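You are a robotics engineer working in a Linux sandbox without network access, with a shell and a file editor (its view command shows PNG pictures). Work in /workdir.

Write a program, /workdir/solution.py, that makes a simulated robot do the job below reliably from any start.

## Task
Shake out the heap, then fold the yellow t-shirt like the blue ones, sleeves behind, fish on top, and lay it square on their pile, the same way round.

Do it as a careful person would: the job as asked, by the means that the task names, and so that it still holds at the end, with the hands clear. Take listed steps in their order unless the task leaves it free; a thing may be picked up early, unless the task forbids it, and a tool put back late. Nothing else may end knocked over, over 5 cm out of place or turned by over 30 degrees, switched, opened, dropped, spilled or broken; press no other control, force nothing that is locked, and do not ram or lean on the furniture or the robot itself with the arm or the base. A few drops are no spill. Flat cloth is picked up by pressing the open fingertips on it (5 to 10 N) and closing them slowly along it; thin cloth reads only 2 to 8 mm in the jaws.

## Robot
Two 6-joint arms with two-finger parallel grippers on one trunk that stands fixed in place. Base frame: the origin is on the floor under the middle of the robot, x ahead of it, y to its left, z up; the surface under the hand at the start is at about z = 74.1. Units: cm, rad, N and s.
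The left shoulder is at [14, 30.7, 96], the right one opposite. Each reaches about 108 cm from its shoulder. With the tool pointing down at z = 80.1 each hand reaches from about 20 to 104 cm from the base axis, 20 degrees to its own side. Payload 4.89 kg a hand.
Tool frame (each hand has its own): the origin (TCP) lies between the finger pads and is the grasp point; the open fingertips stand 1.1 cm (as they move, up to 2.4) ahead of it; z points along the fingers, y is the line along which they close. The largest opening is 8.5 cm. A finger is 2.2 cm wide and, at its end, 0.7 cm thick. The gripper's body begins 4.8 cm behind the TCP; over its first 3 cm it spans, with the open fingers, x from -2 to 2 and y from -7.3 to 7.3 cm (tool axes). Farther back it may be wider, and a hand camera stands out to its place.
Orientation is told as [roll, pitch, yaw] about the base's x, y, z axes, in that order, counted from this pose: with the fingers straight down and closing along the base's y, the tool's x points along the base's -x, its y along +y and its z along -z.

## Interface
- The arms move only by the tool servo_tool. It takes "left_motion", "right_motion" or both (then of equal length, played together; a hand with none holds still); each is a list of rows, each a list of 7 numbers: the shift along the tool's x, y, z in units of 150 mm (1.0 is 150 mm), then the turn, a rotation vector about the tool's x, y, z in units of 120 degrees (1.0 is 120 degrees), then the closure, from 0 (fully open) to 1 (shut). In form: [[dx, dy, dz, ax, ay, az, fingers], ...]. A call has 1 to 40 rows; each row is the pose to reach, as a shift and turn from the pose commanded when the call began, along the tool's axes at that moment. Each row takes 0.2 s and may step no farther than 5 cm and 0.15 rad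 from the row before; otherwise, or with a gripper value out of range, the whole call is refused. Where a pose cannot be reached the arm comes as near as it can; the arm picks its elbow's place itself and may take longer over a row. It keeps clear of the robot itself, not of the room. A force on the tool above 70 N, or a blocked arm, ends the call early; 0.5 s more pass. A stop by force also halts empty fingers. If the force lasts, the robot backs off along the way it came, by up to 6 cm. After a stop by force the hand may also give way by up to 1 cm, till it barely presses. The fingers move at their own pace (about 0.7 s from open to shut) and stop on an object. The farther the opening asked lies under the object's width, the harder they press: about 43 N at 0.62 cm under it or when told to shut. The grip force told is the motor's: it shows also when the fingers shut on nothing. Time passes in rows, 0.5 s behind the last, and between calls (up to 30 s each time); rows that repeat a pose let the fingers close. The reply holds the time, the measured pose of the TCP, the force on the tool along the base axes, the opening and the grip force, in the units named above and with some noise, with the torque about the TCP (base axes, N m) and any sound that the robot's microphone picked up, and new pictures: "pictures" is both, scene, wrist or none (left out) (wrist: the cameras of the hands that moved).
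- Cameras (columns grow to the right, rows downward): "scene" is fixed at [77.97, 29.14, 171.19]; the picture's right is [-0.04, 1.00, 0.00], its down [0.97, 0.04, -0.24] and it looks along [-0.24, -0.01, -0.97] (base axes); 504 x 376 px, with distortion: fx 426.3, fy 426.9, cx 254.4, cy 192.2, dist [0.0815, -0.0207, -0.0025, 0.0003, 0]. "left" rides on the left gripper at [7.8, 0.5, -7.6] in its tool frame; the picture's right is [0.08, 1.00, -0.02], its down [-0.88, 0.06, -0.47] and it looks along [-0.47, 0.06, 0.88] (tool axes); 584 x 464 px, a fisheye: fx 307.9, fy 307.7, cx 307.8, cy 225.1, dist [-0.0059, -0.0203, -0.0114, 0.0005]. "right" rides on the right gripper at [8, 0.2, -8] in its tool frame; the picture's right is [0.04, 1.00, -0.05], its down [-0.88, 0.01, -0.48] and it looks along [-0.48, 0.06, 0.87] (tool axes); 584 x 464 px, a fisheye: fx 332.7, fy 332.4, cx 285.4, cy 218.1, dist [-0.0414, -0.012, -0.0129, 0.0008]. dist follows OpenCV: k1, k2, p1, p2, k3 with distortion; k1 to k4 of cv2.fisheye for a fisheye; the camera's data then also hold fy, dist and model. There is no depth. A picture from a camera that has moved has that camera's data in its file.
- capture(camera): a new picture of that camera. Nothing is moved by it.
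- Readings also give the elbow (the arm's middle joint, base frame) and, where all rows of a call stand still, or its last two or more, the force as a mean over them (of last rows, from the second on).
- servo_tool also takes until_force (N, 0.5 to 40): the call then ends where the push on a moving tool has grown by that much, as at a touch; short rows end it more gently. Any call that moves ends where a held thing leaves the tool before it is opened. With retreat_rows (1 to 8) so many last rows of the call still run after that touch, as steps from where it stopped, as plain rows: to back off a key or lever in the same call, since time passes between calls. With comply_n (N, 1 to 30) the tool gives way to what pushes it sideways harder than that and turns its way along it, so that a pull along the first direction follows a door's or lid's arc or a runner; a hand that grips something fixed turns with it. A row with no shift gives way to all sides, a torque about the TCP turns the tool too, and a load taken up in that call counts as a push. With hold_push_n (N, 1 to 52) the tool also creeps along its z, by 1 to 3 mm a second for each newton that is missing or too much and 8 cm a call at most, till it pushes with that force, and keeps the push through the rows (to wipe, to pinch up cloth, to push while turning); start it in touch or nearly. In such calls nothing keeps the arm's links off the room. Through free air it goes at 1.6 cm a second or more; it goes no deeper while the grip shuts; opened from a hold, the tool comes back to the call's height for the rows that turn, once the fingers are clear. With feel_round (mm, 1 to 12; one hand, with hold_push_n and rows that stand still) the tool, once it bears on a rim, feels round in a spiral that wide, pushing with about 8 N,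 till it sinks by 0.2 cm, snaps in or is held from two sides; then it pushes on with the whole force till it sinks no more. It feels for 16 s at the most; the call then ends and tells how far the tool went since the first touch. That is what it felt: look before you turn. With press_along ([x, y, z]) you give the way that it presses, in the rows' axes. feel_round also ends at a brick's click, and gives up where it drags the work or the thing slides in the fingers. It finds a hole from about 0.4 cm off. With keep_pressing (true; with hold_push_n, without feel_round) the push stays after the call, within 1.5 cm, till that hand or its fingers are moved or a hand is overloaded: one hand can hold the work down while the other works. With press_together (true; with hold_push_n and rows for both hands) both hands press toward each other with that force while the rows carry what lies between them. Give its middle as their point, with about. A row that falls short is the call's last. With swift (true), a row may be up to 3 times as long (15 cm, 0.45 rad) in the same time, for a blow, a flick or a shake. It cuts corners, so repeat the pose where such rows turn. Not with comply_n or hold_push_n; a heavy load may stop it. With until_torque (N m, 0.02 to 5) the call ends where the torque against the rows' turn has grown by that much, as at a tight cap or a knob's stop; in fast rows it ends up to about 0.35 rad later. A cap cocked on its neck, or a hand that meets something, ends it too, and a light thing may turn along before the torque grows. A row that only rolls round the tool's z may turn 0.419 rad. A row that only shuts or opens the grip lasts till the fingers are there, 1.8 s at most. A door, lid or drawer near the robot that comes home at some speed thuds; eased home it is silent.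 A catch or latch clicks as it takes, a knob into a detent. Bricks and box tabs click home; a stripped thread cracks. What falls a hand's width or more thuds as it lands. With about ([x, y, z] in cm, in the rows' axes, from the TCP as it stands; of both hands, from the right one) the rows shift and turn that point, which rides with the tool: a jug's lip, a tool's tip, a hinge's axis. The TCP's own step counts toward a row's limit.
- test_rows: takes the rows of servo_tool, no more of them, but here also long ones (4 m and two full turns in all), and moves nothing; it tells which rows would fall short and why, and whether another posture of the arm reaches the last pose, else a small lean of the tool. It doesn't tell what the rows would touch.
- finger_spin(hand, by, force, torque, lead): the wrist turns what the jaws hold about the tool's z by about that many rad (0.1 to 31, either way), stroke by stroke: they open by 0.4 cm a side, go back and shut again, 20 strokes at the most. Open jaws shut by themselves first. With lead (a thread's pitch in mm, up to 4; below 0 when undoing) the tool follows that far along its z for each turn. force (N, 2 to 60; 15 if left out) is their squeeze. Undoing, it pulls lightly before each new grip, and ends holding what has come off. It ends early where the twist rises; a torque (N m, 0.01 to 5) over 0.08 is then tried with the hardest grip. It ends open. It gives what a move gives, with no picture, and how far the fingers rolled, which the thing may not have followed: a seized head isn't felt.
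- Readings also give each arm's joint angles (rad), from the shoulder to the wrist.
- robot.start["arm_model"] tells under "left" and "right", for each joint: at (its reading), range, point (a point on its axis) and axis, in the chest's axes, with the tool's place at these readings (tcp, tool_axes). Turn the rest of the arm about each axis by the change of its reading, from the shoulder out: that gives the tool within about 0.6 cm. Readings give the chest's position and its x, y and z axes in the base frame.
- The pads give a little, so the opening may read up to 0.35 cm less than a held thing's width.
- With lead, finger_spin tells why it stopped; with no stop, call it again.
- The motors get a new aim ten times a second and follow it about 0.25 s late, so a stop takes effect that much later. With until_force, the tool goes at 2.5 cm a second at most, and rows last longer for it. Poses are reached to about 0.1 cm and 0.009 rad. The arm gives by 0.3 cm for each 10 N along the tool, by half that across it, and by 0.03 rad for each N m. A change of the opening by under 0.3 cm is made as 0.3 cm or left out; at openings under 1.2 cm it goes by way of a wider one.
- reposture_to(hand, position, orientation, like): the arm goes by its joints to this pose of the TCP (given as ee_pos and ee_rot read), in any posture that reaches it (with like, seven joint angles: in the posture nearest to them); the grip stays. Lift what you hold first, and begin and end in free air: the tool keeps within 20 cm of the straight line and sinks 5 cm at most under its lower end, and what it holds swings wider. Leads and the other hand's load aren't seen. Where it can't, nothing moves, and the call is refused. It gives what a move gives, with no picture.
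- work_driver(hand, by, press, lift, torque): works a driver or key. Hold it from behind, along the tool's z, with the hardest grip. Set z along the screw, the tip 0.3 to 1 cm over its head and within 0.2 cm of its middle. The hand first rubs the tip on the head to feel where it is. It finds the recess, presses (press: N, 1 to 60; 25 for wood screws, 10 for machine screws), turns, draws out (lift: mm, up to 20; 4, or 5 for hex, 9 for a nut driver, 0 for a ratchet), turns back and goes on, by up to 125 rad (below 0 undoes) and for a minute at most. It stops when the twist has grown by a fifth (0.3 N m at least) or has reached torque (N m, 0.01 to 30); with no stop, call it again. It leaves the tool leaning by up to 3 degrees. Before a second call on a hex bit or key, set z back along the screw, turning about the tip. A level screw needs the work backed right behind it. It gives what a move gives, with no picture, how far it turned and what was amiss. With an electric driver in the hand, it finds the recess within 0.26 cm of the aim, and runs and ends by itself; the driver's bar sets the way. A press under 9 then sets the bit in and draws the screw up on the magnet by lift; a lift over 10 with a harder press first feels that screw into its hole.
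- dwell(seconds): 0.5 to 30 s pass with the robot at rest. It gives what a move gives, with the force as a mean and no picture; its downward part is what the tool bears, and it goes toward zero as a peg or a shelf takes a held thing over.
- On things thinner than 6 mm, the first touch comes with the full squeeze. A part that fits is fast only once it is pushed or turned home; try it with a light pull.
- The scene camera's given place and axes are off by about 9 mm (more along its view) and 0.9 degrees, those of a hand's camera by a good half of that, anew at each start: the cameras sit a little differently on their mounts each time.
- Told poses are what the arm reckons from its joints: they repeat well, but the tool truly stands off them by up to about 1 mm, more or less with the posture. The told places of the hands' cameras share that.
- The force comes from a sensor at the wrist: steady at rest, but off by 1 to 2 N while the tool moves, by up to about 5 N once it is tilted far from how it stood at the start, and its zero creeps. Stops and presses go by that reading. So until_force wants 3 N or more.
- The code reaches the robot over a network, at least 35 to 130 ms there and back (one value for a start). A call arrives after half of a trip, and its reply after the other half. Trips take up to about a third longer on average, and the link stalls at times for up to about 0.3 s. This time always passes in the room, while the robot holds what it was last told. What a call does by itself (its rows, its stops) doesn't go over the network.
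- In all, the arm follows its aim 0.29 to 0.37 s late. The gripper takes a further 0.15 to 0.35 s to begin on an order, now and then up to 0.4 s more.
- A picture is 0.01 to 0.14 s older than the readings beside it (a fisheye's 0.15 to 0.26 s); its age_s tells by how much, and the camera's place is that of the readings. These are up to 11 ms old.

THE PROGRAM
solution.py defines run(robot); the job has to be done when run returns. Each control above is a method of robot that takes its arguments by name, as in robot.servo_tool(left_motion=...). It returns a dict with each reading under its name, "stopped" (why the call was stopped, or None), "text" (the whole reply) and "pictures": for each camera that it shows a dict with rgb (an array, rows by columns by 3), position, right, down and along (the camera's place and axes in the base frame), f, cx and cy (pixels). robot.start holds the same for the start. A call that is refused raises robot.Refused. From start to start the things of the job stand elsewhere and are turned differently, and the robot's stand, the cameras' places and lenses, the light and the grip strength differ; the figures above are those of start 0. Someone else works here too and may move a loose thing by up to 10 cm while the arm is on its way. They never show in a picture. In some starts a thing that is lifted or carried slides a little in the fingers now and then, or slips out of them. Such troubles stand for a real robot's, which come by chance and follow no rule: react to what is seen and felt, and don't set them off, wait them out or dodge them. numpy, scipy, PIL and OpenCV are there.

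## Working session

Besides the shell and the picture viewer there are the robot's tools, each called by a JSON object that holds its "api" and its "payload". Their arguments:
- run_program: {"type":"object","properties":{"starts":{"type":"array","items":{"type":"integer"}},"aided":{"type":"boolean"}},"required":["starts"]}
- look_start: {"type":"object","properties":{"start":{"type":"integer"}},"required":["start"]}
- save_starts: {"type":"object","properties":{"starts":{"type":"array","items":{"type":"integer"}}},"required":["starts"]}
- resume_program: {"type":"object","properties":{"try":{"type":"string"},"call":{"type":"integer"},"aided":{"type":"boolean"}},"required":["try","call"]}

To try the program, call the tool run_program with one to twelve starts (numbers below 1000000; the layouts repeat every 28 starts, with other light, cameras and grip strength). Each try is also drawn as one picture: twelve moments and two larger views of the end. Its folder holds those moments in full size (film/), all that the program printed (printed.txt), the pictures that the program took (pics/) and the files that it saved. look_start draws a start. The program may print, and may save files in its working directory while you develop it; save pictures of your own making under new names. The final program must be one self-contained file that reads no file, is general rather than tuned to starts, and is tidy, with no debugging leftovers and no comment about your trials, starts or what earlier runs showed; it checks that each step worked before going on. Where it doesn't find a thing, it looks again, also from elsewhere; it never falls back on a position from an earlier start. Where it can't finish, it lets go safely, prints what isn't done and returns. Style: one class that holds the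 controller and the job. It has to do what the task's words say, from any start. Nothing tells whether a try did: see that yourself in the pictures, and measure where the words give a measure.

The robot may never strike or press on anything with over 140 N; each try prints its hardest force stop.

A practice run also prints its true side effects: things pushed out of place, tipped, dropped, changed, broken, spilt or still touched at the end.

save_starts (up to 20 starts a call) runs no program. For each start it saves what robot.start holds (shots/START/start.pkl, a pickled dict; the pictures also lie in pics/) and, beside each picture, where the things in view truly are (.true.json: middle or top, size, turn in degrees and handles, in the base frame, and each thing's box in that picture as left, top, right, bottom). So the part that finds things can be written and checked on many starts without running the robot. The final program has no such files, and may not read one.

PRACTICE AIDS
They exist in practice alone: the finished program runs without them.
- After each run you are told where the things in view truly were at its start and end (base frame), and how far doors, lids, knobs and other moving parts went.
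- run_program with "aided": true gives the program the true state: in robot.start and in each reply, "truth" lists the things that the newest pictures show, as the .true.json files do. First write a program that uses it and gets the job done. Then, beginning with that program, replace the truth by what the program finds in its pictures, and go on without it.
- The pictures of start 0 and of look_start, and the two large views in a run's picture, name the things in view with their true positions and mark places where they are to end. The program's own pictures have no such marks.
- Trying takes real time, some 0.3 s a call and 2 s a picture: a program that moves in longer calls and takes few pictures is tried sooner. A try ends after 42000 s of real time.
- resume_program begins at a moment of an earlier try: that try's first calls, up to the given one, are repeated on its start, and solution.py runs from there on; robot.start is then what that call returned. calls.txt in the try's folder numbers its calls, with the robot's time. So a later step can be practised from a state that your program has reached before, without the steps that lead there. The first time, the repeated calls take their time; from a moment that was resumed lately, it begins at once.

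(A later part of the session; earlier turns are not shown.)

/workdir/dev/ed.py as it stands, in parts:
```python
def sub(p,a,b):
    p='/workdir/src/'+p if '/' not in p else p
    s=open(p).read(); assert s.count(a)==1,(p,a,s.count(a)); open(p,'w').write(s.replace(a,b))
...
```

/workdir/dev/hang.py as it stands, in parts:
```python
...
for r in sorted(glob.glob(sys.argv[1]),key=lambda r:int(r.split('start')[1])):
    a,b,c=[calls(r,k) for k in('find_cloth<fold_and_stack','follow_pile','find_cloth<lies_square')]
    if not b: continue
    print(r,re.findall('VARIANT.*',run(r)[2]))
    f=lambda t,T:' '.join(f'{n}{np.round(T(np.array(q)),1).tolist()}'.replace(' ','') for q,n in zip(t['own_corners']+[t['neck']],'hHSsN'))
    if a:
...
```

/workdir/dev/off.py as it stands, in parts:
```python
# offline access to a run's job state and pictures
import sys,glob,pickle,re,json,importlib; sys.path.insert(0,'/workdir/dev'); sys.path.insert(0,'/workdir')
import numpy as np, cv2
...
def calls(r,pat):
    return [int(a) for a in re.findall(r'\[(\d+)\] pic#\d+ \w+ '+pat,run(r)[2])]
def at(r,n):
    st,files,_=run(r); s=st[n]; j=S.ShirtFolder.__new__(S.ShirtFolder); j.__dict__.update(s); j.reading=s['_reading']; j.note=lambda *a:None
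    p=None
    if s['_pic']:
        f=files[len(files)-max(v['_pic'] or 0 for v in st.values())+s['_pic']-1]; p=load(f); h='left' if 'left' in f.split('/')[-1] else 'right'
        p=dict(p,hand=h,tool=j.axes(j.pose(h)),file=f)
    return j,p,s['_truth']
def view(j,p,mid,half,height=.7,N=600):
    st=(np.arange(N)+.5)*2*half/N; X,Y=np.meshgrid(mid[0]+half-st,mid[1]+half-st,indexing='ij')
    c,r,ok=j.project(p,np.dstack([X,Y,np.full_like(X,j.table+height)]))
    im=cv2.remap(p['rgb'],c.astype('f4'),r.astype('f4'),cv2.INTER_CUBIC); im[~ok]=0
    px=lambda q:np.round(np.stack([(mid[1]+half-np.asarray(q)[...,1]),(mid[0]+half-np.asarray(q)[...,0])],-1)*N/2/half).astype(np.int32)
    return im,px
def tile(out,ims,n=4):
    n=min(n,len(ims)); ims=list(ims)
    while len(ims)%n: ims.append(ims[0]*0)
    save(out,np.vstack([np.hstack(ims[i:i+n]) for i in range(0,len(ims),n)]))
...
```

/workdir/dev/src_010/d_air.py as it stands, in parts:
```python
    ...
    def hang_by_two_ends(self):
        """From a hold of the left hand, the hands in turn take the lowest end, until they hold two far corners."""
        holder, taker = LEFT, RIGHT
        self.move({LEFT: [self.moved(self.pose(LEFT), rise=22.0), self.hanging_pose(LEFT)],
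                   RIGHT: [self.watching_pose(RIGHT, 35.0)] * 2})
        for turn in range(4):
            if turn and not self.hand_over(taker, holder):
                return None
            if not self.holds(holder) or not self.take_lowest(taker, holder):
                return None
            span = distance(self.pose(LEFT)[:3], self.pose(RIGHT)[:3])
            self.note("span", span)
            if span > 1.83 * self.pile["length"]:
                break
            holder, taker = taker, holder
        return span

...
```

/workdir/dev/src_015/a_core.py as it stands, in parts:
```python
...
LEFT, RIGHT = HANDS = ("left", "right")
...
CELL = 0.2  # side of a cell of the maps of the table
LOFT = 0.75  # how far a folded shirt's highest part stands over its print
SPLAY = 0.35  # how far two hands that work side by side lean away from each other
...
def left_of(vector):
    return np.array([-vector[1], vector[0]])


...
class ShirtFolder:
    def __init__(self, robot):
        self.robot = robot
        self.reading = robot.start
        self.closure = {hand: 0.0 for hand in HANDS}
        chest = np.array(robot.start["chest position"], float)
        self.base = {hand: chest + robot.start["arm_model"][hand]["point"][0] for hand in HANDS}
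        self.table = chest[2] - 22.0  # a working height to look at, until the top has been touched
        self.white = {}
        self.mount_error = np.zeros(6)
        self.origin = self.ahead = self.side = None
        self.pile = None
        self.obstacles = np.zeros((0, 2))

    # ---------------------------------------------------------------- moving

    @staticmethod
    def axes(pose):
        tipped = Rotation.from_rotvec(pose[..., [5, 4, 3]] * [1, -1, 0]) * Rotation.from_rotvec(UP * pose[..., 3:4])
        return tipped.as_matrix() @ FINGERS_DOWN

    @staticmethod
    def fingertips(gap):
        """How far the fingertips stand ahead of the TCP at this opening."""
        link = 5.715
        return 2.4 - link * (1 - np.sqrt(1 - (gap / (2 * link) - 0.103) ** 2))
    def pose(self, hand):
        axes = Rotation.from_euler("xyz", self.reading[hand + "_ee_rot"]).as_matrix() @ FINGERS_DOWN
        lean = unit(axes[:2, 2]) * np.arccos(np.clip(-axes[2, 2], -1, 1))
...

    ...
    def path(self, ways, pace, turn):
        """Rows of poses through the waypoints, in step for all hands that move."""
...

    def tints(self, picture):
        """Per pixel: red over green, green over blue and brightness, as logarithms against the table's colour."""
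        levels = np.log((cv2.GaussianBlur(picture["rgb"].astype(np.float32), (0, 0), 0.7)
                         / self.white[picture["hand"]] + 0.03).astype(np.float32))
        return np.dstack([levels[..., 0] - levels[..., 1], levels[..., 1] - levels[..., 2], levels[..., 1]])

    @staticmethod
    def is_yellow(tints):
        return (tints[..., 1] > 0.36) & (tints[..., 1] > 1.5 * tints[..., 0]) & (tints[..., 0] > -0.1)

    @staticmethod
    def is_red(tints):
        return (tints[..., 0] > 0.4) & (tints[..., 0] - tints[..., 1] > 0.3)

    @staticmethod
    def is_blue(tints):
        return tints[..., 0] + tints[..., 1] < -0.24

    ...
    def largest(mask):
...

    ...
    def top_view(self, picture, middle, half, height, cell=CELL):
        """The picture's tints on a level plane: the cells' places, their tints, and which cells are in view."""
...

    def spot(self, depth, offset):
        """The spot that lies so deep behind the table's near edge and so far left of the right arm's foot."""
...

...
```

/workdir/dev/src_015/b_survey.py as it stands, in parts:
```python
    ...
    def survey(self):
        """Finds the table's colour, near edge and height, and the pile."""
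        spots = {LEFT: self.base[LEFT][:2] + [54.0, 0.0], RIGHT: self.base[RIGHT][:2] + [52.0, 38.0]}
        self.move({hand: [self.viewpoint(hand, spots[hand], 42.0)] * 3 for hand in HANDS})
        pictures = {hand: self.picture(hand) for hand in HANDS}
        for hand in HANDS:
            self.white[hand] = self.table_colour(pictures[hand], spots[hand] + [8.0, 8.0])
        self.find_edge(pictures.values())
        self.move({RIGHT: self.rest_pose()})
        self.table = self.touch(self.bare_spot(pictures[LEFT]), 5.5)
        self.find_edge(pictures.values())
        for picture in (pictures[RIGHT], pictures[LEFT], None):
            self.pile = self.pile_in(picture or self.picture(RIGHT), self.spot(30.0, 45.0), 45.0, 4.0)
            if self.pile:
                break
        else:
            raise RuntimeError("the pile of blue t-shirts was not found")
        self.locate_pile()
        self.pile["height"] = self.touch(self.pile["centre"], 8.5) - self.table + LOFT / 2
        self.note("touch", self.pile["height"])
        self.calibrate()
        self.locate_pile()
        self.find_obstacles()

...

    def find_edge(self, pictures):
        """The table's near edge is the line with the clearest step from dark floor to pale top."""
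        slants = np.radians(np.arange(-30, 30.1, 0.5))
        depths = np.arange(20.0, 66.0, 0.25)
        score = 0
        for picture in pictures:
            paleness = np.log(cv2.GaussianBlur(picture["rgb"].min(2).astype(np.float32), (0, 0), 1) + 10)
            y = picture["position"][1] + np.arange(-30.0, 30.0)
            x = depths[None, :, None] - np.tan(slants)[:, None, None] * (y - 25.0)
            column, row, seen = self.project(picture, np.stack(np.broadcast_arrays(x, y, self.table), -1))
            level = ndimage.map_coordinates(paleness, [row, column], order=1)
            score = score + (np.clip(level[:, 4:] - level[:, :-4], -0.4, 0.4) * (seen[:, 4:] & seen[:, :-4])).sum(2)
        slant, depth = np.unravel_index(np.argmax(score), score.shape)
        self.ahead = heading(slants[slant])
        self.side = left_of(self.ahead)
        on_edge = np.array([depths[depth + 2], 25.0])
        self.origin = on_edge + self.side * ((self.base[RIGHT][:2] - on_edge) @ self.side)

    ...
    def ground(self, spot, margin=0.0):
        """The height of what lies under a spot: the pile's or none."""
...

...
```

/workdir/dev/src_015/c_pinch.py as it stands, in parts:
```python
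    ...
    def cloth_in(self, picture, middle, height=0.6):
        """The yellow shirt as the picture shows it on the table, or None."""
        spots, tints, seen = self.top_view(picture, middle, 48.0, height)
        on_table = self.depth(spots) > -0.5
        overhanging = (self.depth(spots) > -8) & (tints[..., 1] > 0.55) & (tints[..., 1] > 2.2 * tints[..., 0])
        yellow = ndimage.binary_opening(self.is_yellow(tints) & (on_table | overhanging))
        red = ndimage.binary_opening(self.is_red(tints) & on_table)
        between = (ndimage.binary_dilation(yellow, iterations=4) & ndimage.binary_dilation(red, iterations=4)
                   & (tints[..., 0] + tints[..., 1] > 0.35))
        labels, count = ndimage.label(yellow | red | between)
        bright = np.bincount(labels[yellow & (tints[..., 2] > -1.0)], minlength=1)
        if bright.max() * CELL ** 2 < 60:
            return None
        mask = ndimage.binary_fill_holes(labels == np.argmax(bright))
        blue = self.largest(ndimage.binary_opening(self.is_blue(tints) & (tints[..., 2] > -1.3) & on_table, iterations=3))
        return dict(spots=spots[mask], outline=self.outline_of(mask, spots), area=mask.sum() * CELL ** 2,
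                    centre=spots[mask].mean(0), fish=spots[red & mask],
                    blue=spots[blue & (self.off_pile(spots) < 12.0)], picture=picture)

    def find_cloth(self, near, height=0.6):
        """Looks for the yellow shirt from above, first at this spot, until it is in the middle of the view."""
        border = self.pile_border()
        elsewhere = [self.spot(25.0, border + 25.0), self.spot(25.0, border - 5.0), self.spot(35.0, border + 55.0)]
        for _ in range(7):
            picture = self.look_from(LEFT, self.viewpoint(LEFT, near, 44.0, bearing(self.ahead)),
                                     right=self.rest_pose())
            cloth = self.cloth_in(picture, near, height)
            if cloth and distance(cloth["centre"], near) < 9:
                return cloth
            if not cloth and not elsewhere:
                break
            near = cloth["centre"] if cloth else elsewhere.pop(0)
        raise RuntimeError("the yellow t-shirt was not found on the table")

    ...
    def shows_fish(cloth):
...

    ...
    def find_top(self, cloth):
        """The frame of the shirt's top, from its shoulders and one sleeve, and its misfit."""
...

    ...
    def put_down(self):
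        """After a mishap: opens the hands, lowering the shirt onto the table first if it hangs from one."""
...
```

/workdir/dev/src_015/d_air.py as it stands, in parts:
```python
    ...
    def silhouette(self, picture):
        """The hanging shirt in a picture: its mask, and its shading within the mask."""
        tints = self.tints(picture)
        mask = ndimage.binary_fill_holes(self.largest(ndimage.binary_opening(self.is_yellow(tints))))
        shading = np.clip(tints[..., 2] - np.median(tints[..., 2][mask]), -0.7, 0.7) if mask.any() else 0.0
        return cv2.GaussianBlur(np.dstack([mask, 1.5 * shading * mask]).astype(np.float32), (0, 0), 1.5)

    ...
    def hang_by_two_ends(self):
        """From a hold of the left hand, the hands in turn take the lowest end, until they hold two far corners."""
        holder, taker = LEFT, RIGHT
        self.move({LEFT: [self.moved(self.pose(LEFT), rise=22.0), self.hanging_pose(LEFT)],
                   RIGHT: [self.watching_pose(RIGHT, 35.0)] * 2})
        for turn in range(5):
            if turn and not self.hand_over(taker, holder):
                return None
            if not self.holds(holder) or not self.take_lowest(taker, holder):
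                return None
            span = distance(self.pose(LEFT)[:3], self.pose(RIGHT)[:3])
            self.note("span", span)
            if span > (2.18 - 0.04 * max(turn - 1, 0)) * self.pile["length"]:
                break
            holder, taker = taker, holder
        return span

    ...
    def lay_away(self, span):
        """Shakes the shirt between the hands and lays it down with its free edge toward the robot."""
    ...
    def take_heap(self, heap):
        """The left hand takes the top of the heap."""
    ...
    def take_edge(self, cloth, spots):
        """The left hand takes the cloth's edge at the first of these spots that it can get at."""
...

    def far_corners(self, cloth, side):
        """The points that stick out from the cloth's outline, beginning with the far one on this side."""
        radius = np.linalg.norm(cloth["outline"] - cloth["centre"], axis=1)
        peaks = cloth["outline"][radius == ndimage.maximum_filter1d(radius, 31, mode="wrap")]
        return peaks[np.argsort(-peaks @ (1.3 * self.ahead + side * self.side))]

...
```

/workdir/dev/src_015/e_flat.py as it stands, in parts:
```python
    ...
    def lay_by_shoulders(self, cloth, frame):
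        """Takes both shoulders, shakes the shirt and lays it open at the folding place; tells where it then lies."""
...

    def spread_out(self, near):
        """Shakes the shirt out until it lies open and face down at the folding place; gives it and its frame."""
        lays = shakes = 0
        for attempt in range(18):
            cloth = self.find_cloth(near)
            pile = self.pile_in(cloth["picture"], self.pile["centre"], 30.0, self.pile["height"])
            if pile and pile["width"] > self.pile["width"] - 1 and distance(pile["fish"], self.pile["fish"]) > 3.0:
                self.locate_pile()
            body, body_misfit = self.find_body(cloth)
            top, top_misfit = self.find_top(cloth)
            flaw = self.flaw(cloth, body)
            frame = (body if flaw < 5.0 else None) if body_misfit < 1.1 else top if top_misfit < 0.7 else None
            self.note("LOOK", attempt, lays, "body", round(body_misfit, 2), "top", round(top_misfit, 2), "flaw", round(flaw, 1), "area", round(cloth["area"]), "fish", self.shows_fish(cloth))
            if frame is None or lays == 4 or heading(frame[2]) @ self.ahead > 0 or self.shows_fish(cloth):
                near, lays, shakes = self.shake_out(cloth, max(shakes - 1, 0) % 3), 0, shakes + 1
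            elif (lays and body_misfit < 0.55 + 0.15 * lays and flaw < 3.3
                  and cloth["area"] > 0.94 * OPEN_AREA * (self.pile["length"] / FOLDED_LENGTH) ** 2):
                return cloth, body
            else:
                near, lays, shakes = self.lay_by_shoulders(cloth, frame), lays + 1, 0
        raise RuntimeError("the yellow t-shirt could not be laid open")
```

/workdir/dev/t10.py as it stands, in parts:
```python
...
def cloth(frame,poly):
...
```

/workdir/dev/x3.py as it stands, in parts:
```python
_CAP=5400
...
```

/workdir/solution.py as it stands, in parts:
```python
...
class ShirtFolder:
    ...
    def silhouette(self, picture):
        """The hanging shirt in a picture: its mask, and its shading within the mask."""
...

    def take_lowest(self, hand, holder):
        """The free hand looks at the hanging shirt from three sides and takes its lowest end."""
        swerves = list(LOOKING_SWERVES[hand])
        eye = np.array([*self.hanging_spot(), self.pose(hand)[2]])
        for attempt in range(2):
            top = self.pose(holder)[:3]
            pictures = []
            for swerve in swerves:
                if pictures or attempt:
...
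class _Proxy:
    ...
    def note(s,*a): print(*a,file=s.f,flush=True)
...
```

View /workdir/v/a.png

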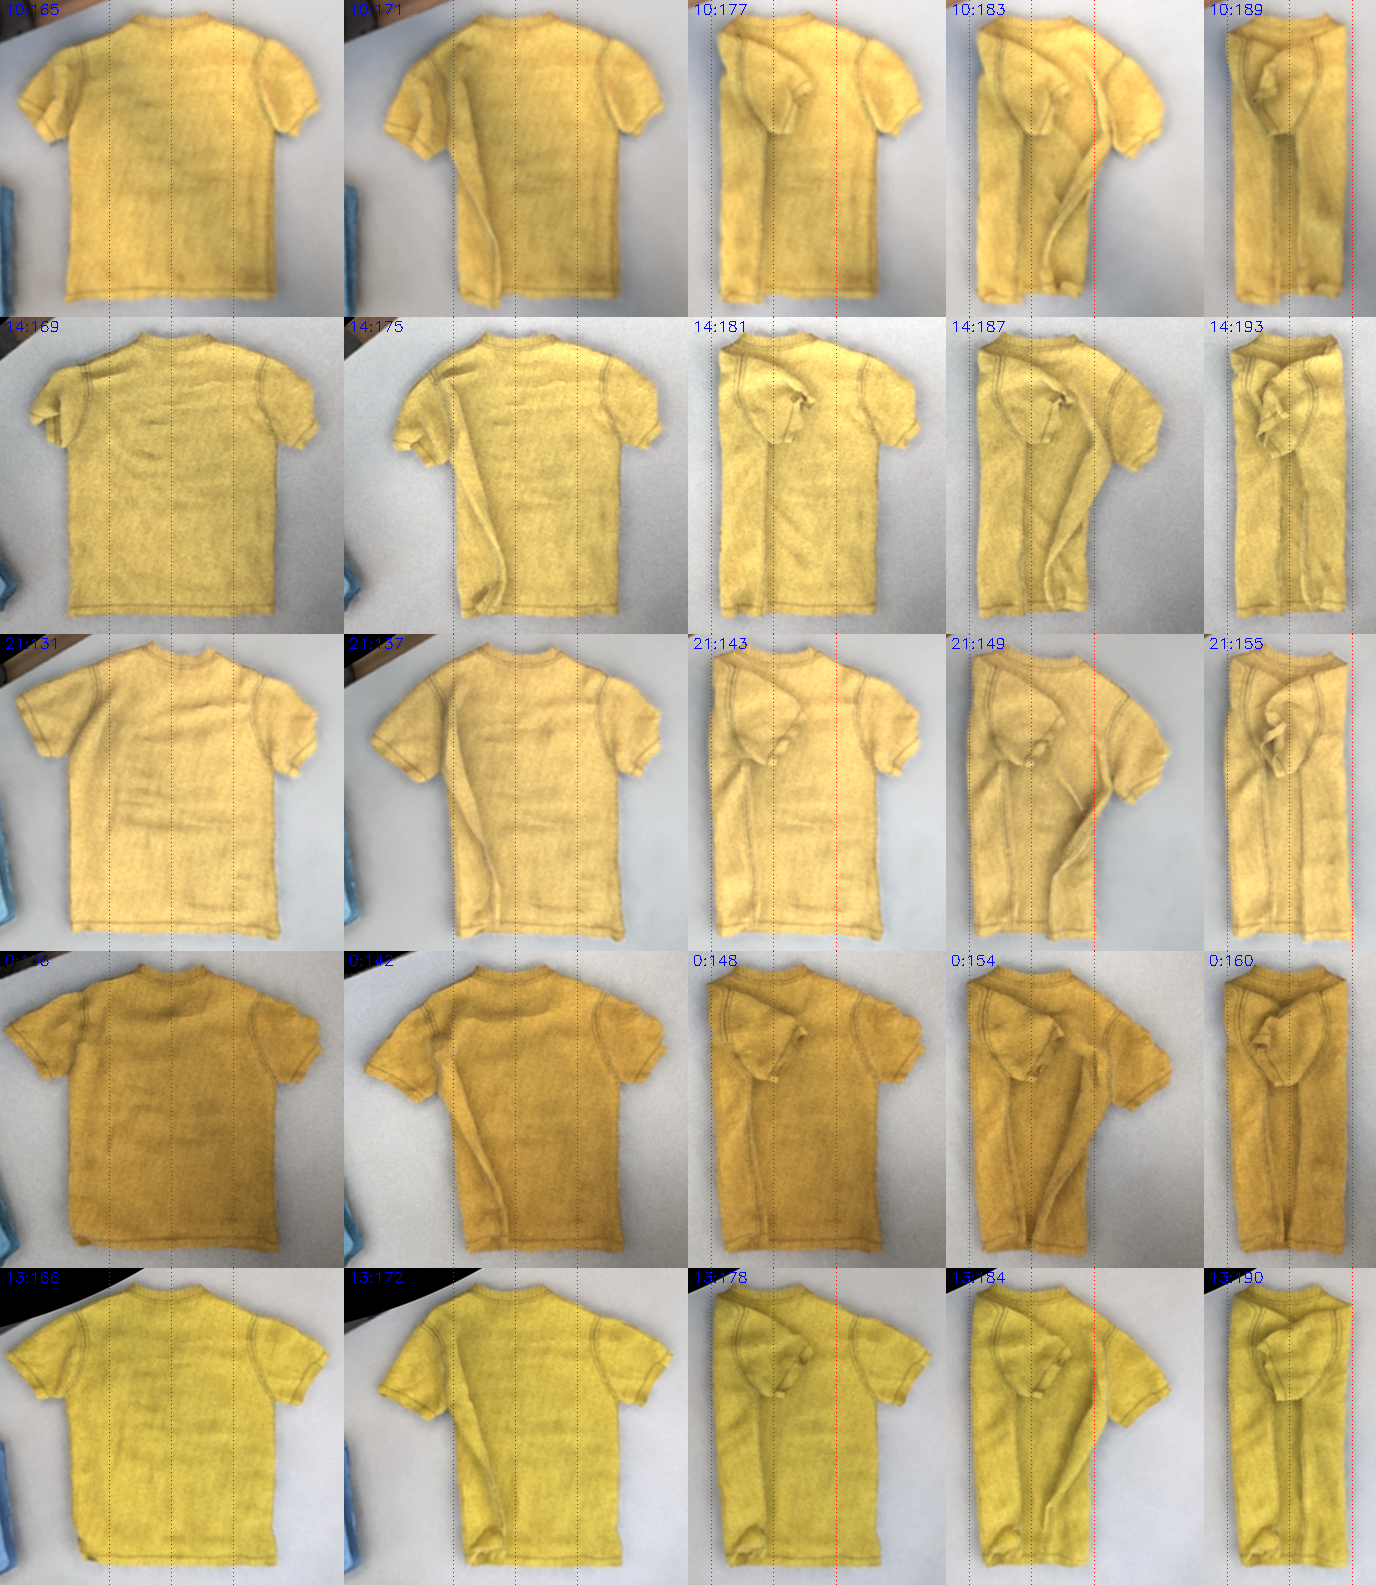

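```bash
cd /workdir && cat dev/ed.py && cat > /tmp/e.py <<'E'
import sys; sys.path.insert(0,'/workdir/dev')
from ed import *
sub('a_core.py','''        self.white = {}
''','''        self.white = {}
        self.yellow = dict.fromkeys(HANDS, YELLOW)
''')
sub('a_core.py','''LOFT = 0.75''','''YELLOW = np.array([0.16, 0.6, -0.25])  # the tints of yellow cloth, until those of the shirt have been seen
LOFT = 0.75''')
s=open('src/a_core.py').read()
a=s.index('    def tints(self'); b=s.index('    @staticmethod\n    def is_red')
s=s[:a]+'''    def tints(self, picture):
        """Per pixel: red over green, green over blue and brightness, as logarithms against the table's colour.

        A fourth value is above zero for the yellow shirt's colour, which pales where the light falls on it.
        """
        colours = cv2.GaussianBlur(picture["rgb"].astype(np.float32), (0, 0), 0.7) / self.white[picture["hand"]]
        red, green, blue = np.moveaxis(np.log(colours + 0.03), 2, 0)
        warmth, depth, brightness = self.yellow[picture["hand"]]
        likeness = np.min([(green - blue) / depth - np.interp(green - brightness, [-0.7, 0.0, 0.4], [0.72, 0.55, 0.3]),
                           (green - blue) * (warmth / depth + 0.3) - (red - green), red - green + 0.1], axis=0)
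        return np.dstack([red - green, green - blue, green, np.sign(likeness)]).astype(np.float32)

    @staticmethod
    def is_yellow(tints):
        return tints[..., 3] > 0

'''+s[b:]
open('src/a_core.py','w').write(s)
sub('b_survey.py','''        self.find_edge(pictures.values())
        for picture in (pictures[RIGHT]''','''        self.find_edge(pictures.values())
        self.yellow = {hand: self.shirt_colour(pictures[hand]) for hand in HANDS}
        self.note("yellow", self.yellow)
        for picture in (pictures[RIGHT]''')
sub('b_survey.py','''    def find_edge(self''','''    def shirt_colour(self, picture):
        """The tints of the yellowest patch on the table."""
        spots, tints, _ = self.top_view(picture, self.spot(30.0, 60.0), 45.0, 2.0, 0.5)
        on_table = (self.depth(spots) > 2) & (tints[..., 2] > -1.3)
        yellowness = ndimage.median_filter((tints[..., 1] - np.abs(tints[..., 0])) * on_table, 11)
        labels, _ = ndimage.label(yellowness > 0.65 * yellowness.max())
        patch = labels == labels.flat[np.argmax(yellowness)]
        return np.median(tints[patch], axis=0)[:3] if yellowness.max() > 0.2 else YELLOW

    def find_edge(self''')
s=open('src/c_pinch.py').read()
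a=s.index('        on_table = self.depth(spots) > -0.5'); b=s.index('        blue = self.largest(')
s=s[:a]+'''        on_table = self.depth(spots) > -0.5
        vivid = tints[..., :2] @ [-1, 1] > 0.75 * self.yellow[picture["hand"]][:2] @ [-1, 1]
        yellow = ndimage.binary_opening(self.is_yellow(tints) & (on_table | vivid & (self.depth(spots) > -8)))
        red = ndimage.binary_opening(self.is_red(tints) & on_table)
        between = (ndimage.binary_dilation(yellow, iterations=4) & ndimage.binary_dilation(red, iterations=4)
                   & (tints[..., 0] + tints[..., 1] > 0.35))
        labels, _ = ndimage.label(yellow | red | between)
        sizes = np.bincount(labels[yellow & vivid & (tints[..., 2] > -1.2)], minlength=1)
        if sizes.max() * CELL ** 2 < 60:
            return None
        mask = ndimage.binary_fill_holes(labels == np.argmax(sizes))
'''+s[b:]
open('src/c_pinch.py','w').write(s)
E
python3 /tmp/e.py && cp solution.py dev/sol_015.py && dev/mk.sh dev/x3.py && python3 - <<'E'
s=open('/workdir/dev/off.py').read()
s=s.replace("def at(r,n):","def _at(r,n):").replace("def view(",'''_y={}
def at(r,n):
    j,p,t=_at(r,n)
    if not hasattr(j,'yellow'):
        if r not in _y:
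            J=_at(r,calls(r,'find_cloth')[0])[0]; J.yellow=dict.fromkeys(S.HANDS,S.YELLOW); P=[_at(r,c)[1] for c in calls(r,'survey')[:2]]
            _y[r]=dict(J.yellow,**{q['hand']:J.shirt_colour(q) for q in P})
        j.yellow=_y[r]
    return j,p,t
def view(''')
open('/workdir/dev/off.py','w').write(s)
E
cat > /tmp/a.py <<'E'
import sys; sys.path.insert(0,'/workdir/dev')
from off import *
import sol_015 as O
res=[]
for r in sorted(glob.glob('runs/015*'))+['runs/010_start6','runs/010_start15','runs/010_start19','runs/010_start2']:
    da=[]
    for c in calls(r,'find_cloth')[:14]+calls(r,'take_lowest')[:30]:
        j,p,t=at(r,c); o=O.ShirtFolder.__new__(O.ShirtFolder); o.__dict__.update(j.__dict__)
        if c in calls(r,'find_cloth'):
            A,B=[x.cloth_in(p,np.array(p['position'][:2])) for x in(o,j)]; d=(B['area'] if B else 0)/(A['area'] if A else 1); da.append(d); sc=abs(d-1)
        else:
            A,B=[x.silhouette(p)[...,0]>.5 for x in(o,j)]; sc=(A^B).sum()/A.sum()
        res.append((sc,r,c))
    print(r,{h:v.round(2).tolist() for h,v in j.yellow.items()}.values().__repr__()[:0],np.round(np.float64(list(j.yellow.values())),2).tolist(),np.round(np.percentile(da,[0,50,100]),3))
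res.sort(reverse=True); ims=[]; cnt={}
for sc,r,c in res:
    cnt[r]=cnt.get(r,0)+1
    if cnt[r]>2 or len(ims)>=16: continue
    j,p,t=at(r,c); o=O.ShirtFolder.__new__(O.ShirtFolder); o.__dict__.update(j.__dict__); im=p['rgb'].copy()
    for x,col in((o,(0,0,255)),(j,(255,0,255))):
        m=(x.silhouette(p)[...,0]>.5).astype('u1'); cv2.drawContours(im,cv2.findContours(m,cv2.RETR_EXTERNAL,1)[0],-1,col,1)
    im=cv2.resize(im,(440,350),interpolation=cv2.INTER_AREA); cv2.putText(im,f'{r[5:]}:{c} {sc:.2f}',(4,14),0,.5,(0,255,255)); ims.append(im)
tile('v/a.png',ims,4)
E
python3 /tmp/a.py
```

```text
def sub(p,a,b):
    p='/workdir/src/'+p if '/' not in p else p
    s=open(p).read(); assert s.count(a)==1,(p,a,s.count(a)); open(p,'w').write(s.replace(a,b))
def between(p,a,b,new):
    p='/workdir/src/'+p if '/' not in p else p
    s=open(p).read(); i=s.index(a); k=s.index(b,i) if b else len(s); open(p,'w').write(s[:i]+new+s[k:])
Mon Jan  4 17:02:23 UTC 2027
runs/015_start0  [[0.24, 0.7, -0.31], [0.23, 0.6, -0.37]] [0.982 0.993 0.995]
runs/015_start10  [[0.19, 0.59, -0.25], [0.12, 0.58, -0.03]] [1.006 1.011 1.022]
runs/015_start13  [[0.14, 0.79, -0.35], [0.13, 0.72, -0.3]] [0.989 0.999 1.004]
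runs/015_start14  [[0.14, 0.52, -0.14], [0.14, 0.62, 0.06]] [1.008 1.017 1.036]
runs/015_start16  [[0.18, 0.82, -0.33], [0.12, 0.87, -0.28]] [0.993 1.002 1.004]
runs/015_start17  [[0.13, 0.6, -0.06], [0.13, 0.52, -0.04]] [1.001 1.003 1.013]
runs/015_start20  [[0.13, 0.84, -0.41], [0.15, 0.76, -0.25]] [0.485 0.995 1.   ]
runs/015_start21  [[0.17, 0.48, -0.21], [0.2, 0.51, -0.16]] [1.02  1.031 1.072]
runs/015_start26  [[0.2, 0.62, -0.42], [0.22, 0.66, -0.24]] [0.999 1.013 1.019]
runs/015_start27  [[0.17, 0.57, -0.12], [0.15, 0.52, -0.02]] [1.002 1.004 1.009]
runs/015_start3  [[0.24, 0.83, -0.41], [0.18, 0.74, -0.25]] [0.978 0.991 0.997]
runs/015_start5  [[0.12, 0.85, -0.11], [0.11, 0.92, -0.07]] [0.97  0.984 0.987]
runs/010_start6  [[0.11, 0.74, -0.49], [0.11, 0.71, -0.41]] [1.004 1.01  1.013]
runs/010_start15  [[0.19, 0.6, -0.15], [0.13, 0.55, -0.11]] [1.001 1.004 1.017]
runs/010_start19  [[0.23, 0.71, -0.45], [0.22, 0.65, -0.48]] [0.992 1.001 1.009]
runs/010_start2  [[0.13, 1.0, -0.55], [0.1, 0.72, -0.5]] [0.983 0.996 1.   ]
```

View /workdir/v/a.png

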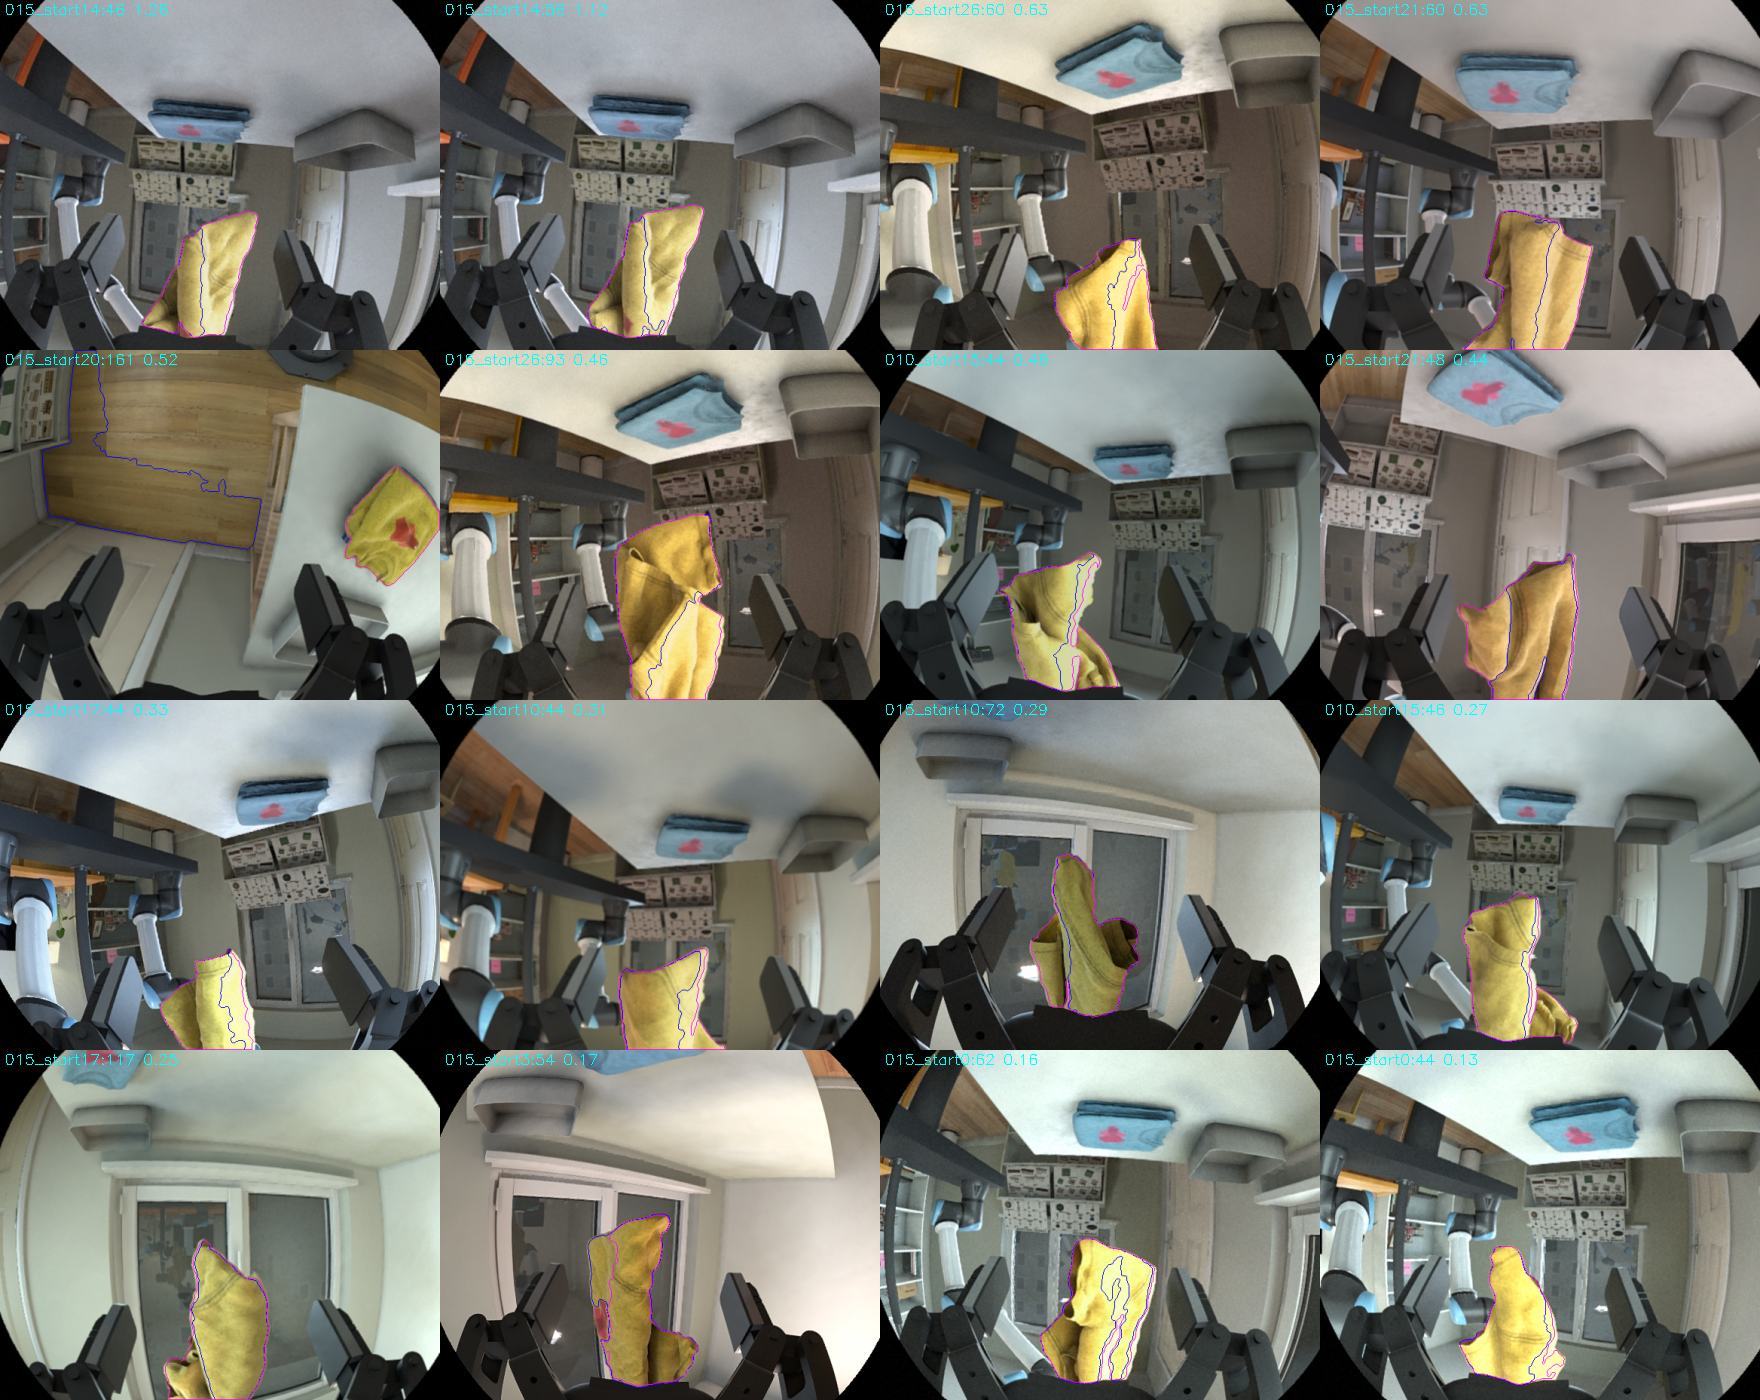

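```bash
cd /workdir && cat > /tmp/e.py <<'E'
import sys; sys.path.insert(0,'/workdir/dev')
from ed import *
sub('a_core.py','[-0.7, 0.0, 0.4], [0.72, 0.55, 0.3]','[-0.7, 0.0, 0.4], [0.62, 0.55, 0.25]')
sub('d_air.py','''        mask = ndimage.binary_fill_holes(self.largest(ndimage.binary_opening(self.is_yellow(tints))))
''','''        yellow = ndimage.binary_closing(ndimage.binary_opening(self.is_yellow(tints), iterations=2), iterations=2)
        mask = ndimage.binary_fill_holes(self.largest(yellow))
''')
between('d_air.py','    def far_corners(',None,'''    @staticmethod
    def corners(cloth, direction):
        """The points that stick out from the cloth's outline, beginning with the one farthest in this direction."""
        radius = np.linalg.norm(cloth["outline"] - cloth["centre"], axis=1)
        peaks = cloth["outline"][radius == ndimage.maximum_filter1d(radius, 21, mode="wrap")]
        return peaks[np.argsort(-peaks @ direction)]

    def shake_out(self, cloth, direction):
        """Lifts the shirt, shakes it between two far corners and lays it down; tells where it then lies.

        The left hand begins at the corner in this direction, or with no direction at the top of the heap.
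        """
        if not (self.take_heap(cloth) if direction is None else self.take_edge(cloth, self.corners(cloth, direction))):
            self.put_down()
            return cloth["centre"]
        span = self.hang_by_two_ends()
        return self.lay_away(span + 2.2) if span else self.put_down()
''')
sub('d_air.py','for turn in range(5):','for turn in range(4):')
sub('d_air.py','(2.18 - 0.04 * max(turn - 1, 0))','(2.1, 2.1, 2.0, 0.0)[turn]')
sub('e_flat.py','''    def spread_out(''','''    def first_corner(self, cloth, top_misfit, shakes):
        """Toward which corner the next shake begins; None for the top of the heap.

        Where the shoulders show, that is the left hand's far corner, or the other one to turn the shirt onto its
        face. Where they don't, the far corners were badly chosen, and it is a near one.
        """
        if cloth["area"] < 390 or self.ground(cloth["centre"], 4.0) or shakes % 8 == 7:
            return None
        if top_misfit < (1.0 if shakes % 2 else 0.7):
            return 0.8 * self.ahead + (-1 if self.shows_fish(cloth) else 1) * self.side
        return -2.0 * self.ahead + (1 if shakes % 4 == 0 else -1) * self.side

    def spread_out(''')
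sub('e_flat.py','''                near, lays, shakes = self.shake_out(cloth, max(shakes - 1, 0) % 3), 0, shakes + 1
''','''                near = self.shake_out(cloth, self.first_corner(cloth, top_misfit, shakes))
                lays, shakes = 0, shakes + 1
''')
sub('e_flat.py','''                near, lays, shakes = self.lay_by_shoulders(cloth, frame), lays + 1, 0
''','''                near = self.lay_by_shoulders(cloth, frame)
                lays, shakes = lays + 1, 0
''')
sub('e_flat.py','for attempt in range(18):','for attempt in range(20):')
E
python3 /tmp/e.py && dev/mk.sh dev/x3.py && cat > /tmp/a.py <<'E'
import sys; sys.path.insert(0,'/workdir/dev')
from off import *
ims=[]
for a in '5:79,118,165 0:81,111 13:96 26:81,147,162 16:81,98,115,162,209 10:79,134 14:109 17:79 3:71 21:108'.split():
    s,cs=a.split(':')
    for c in map(int,cs.split(',')):
        j,p,t=at(f'015_start{s}',c); cl=j.cloth_in(p,np.array(p['position'][:2])); m=j.find_top(cl)[1]; d=j.first_corner(cl,m,1)
        im,px=view(j,p,cl['centre'],34,.7,300)
        if d is not None:
            for i,q in enumerate(j.corners(cl,d)):
                j.pinch=lambda g:True
                cv2.circle(im,tuple(map(int,px(q))),7 if i==0 else 2,(255,0,0) if j.take_edge(cl,[q]) else (0,0,255),2)
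        cv2.putText(im,f'{s}:{c} {m:.2f}',(4,14),0,.5,(0,0,255)); ims.append(im)
tile('v/a.png',ims,5)
for s in (0,3,10,13,14,17,20,21,27):
    r=f'015_start{s}'; j,p,t=at(r,calls(r,'follow_pile')[0]); tips=np.array([j.pose(h)[:3]+2.37*j.axes(j.pose(h))[:,2] for h in S.HANDS]); m=tips.mean(0); e=j.pile['along']
    sp,ti,seen=j.top_view(p,m[:2],25,j.pile['height']+2.0); y=j.largest(j.is_yellow(ti)); x=(sp[y]-m[:2])@S.left_of(e)
    hs=np.array(t['own_corners'][:2])-m
    print(s,'left edge %.1f'%-x.max(),'fwd %.1f'%((sp[y]-m[:2])@e)[x>x.max()-1.5].mean(),'true h,H',(-hs[:,:2]@S.left_of(e)).round(1),'hem z',(hs[:,2]+m[2]-j.table-j.pile['height']).round(1),'cam',round((p['position']-m)[:2]@S.left_of(e),1),'view limit %.1f'%(((sp-m[:2])@S.left_of(e))[seen&(np.abs((sp-m[:2])@e-3)<2)].max()))
E
python3 /tmp/a.py
```

```text
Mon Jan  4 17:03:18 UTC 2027
0 left edge -5.0 fwd 3.8 true h,H [2.2 4.3] hem z [0.9 1.5] cam 17.6 view limit 10.6
3 left edge -4.9 fwd 4.7 true h,H [2.4 3.5] hem z [0.6 3.1] cam 17.2 view limit 8.3
10 left edge -7.1 fwd 1.2 true h,H [-2.2  2.6] hem z [1.1 0.8] cam 17.5 view limit 14.0
13 left edge -8.2 fwd 3.4 true h,H [-0.6  2.6] hem z [0.6 1.7] cam 17.1 view limit 8.9
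14 left edge -5.4 fwd 3.5 true h,H [-1.2  3.2] hem z [0.3 0.3] cam 17.7 view limit 14.0
17 left edge -6.3 fwd 3.7 true h,H [0.9 3.1] hem z [0.5 2.2] cam 17.6 view limit 10.7
20 left edge -6.5 fwd 3.9 true h,H [-0.6  9.2] hem z [1.6 2.2] cam 18.5 view limit 6.9
21 left edge -4.7 fwd 5.8 true h,H [2.5 4.2] hem z [0.5 1.3] cam 17.9 view limit 7.0
27 left edge -6.9 fwd 1.9 true h,H [-2.3  4.1] hem z [0.8 2.4] cam 17.8 view limit 10.0
```

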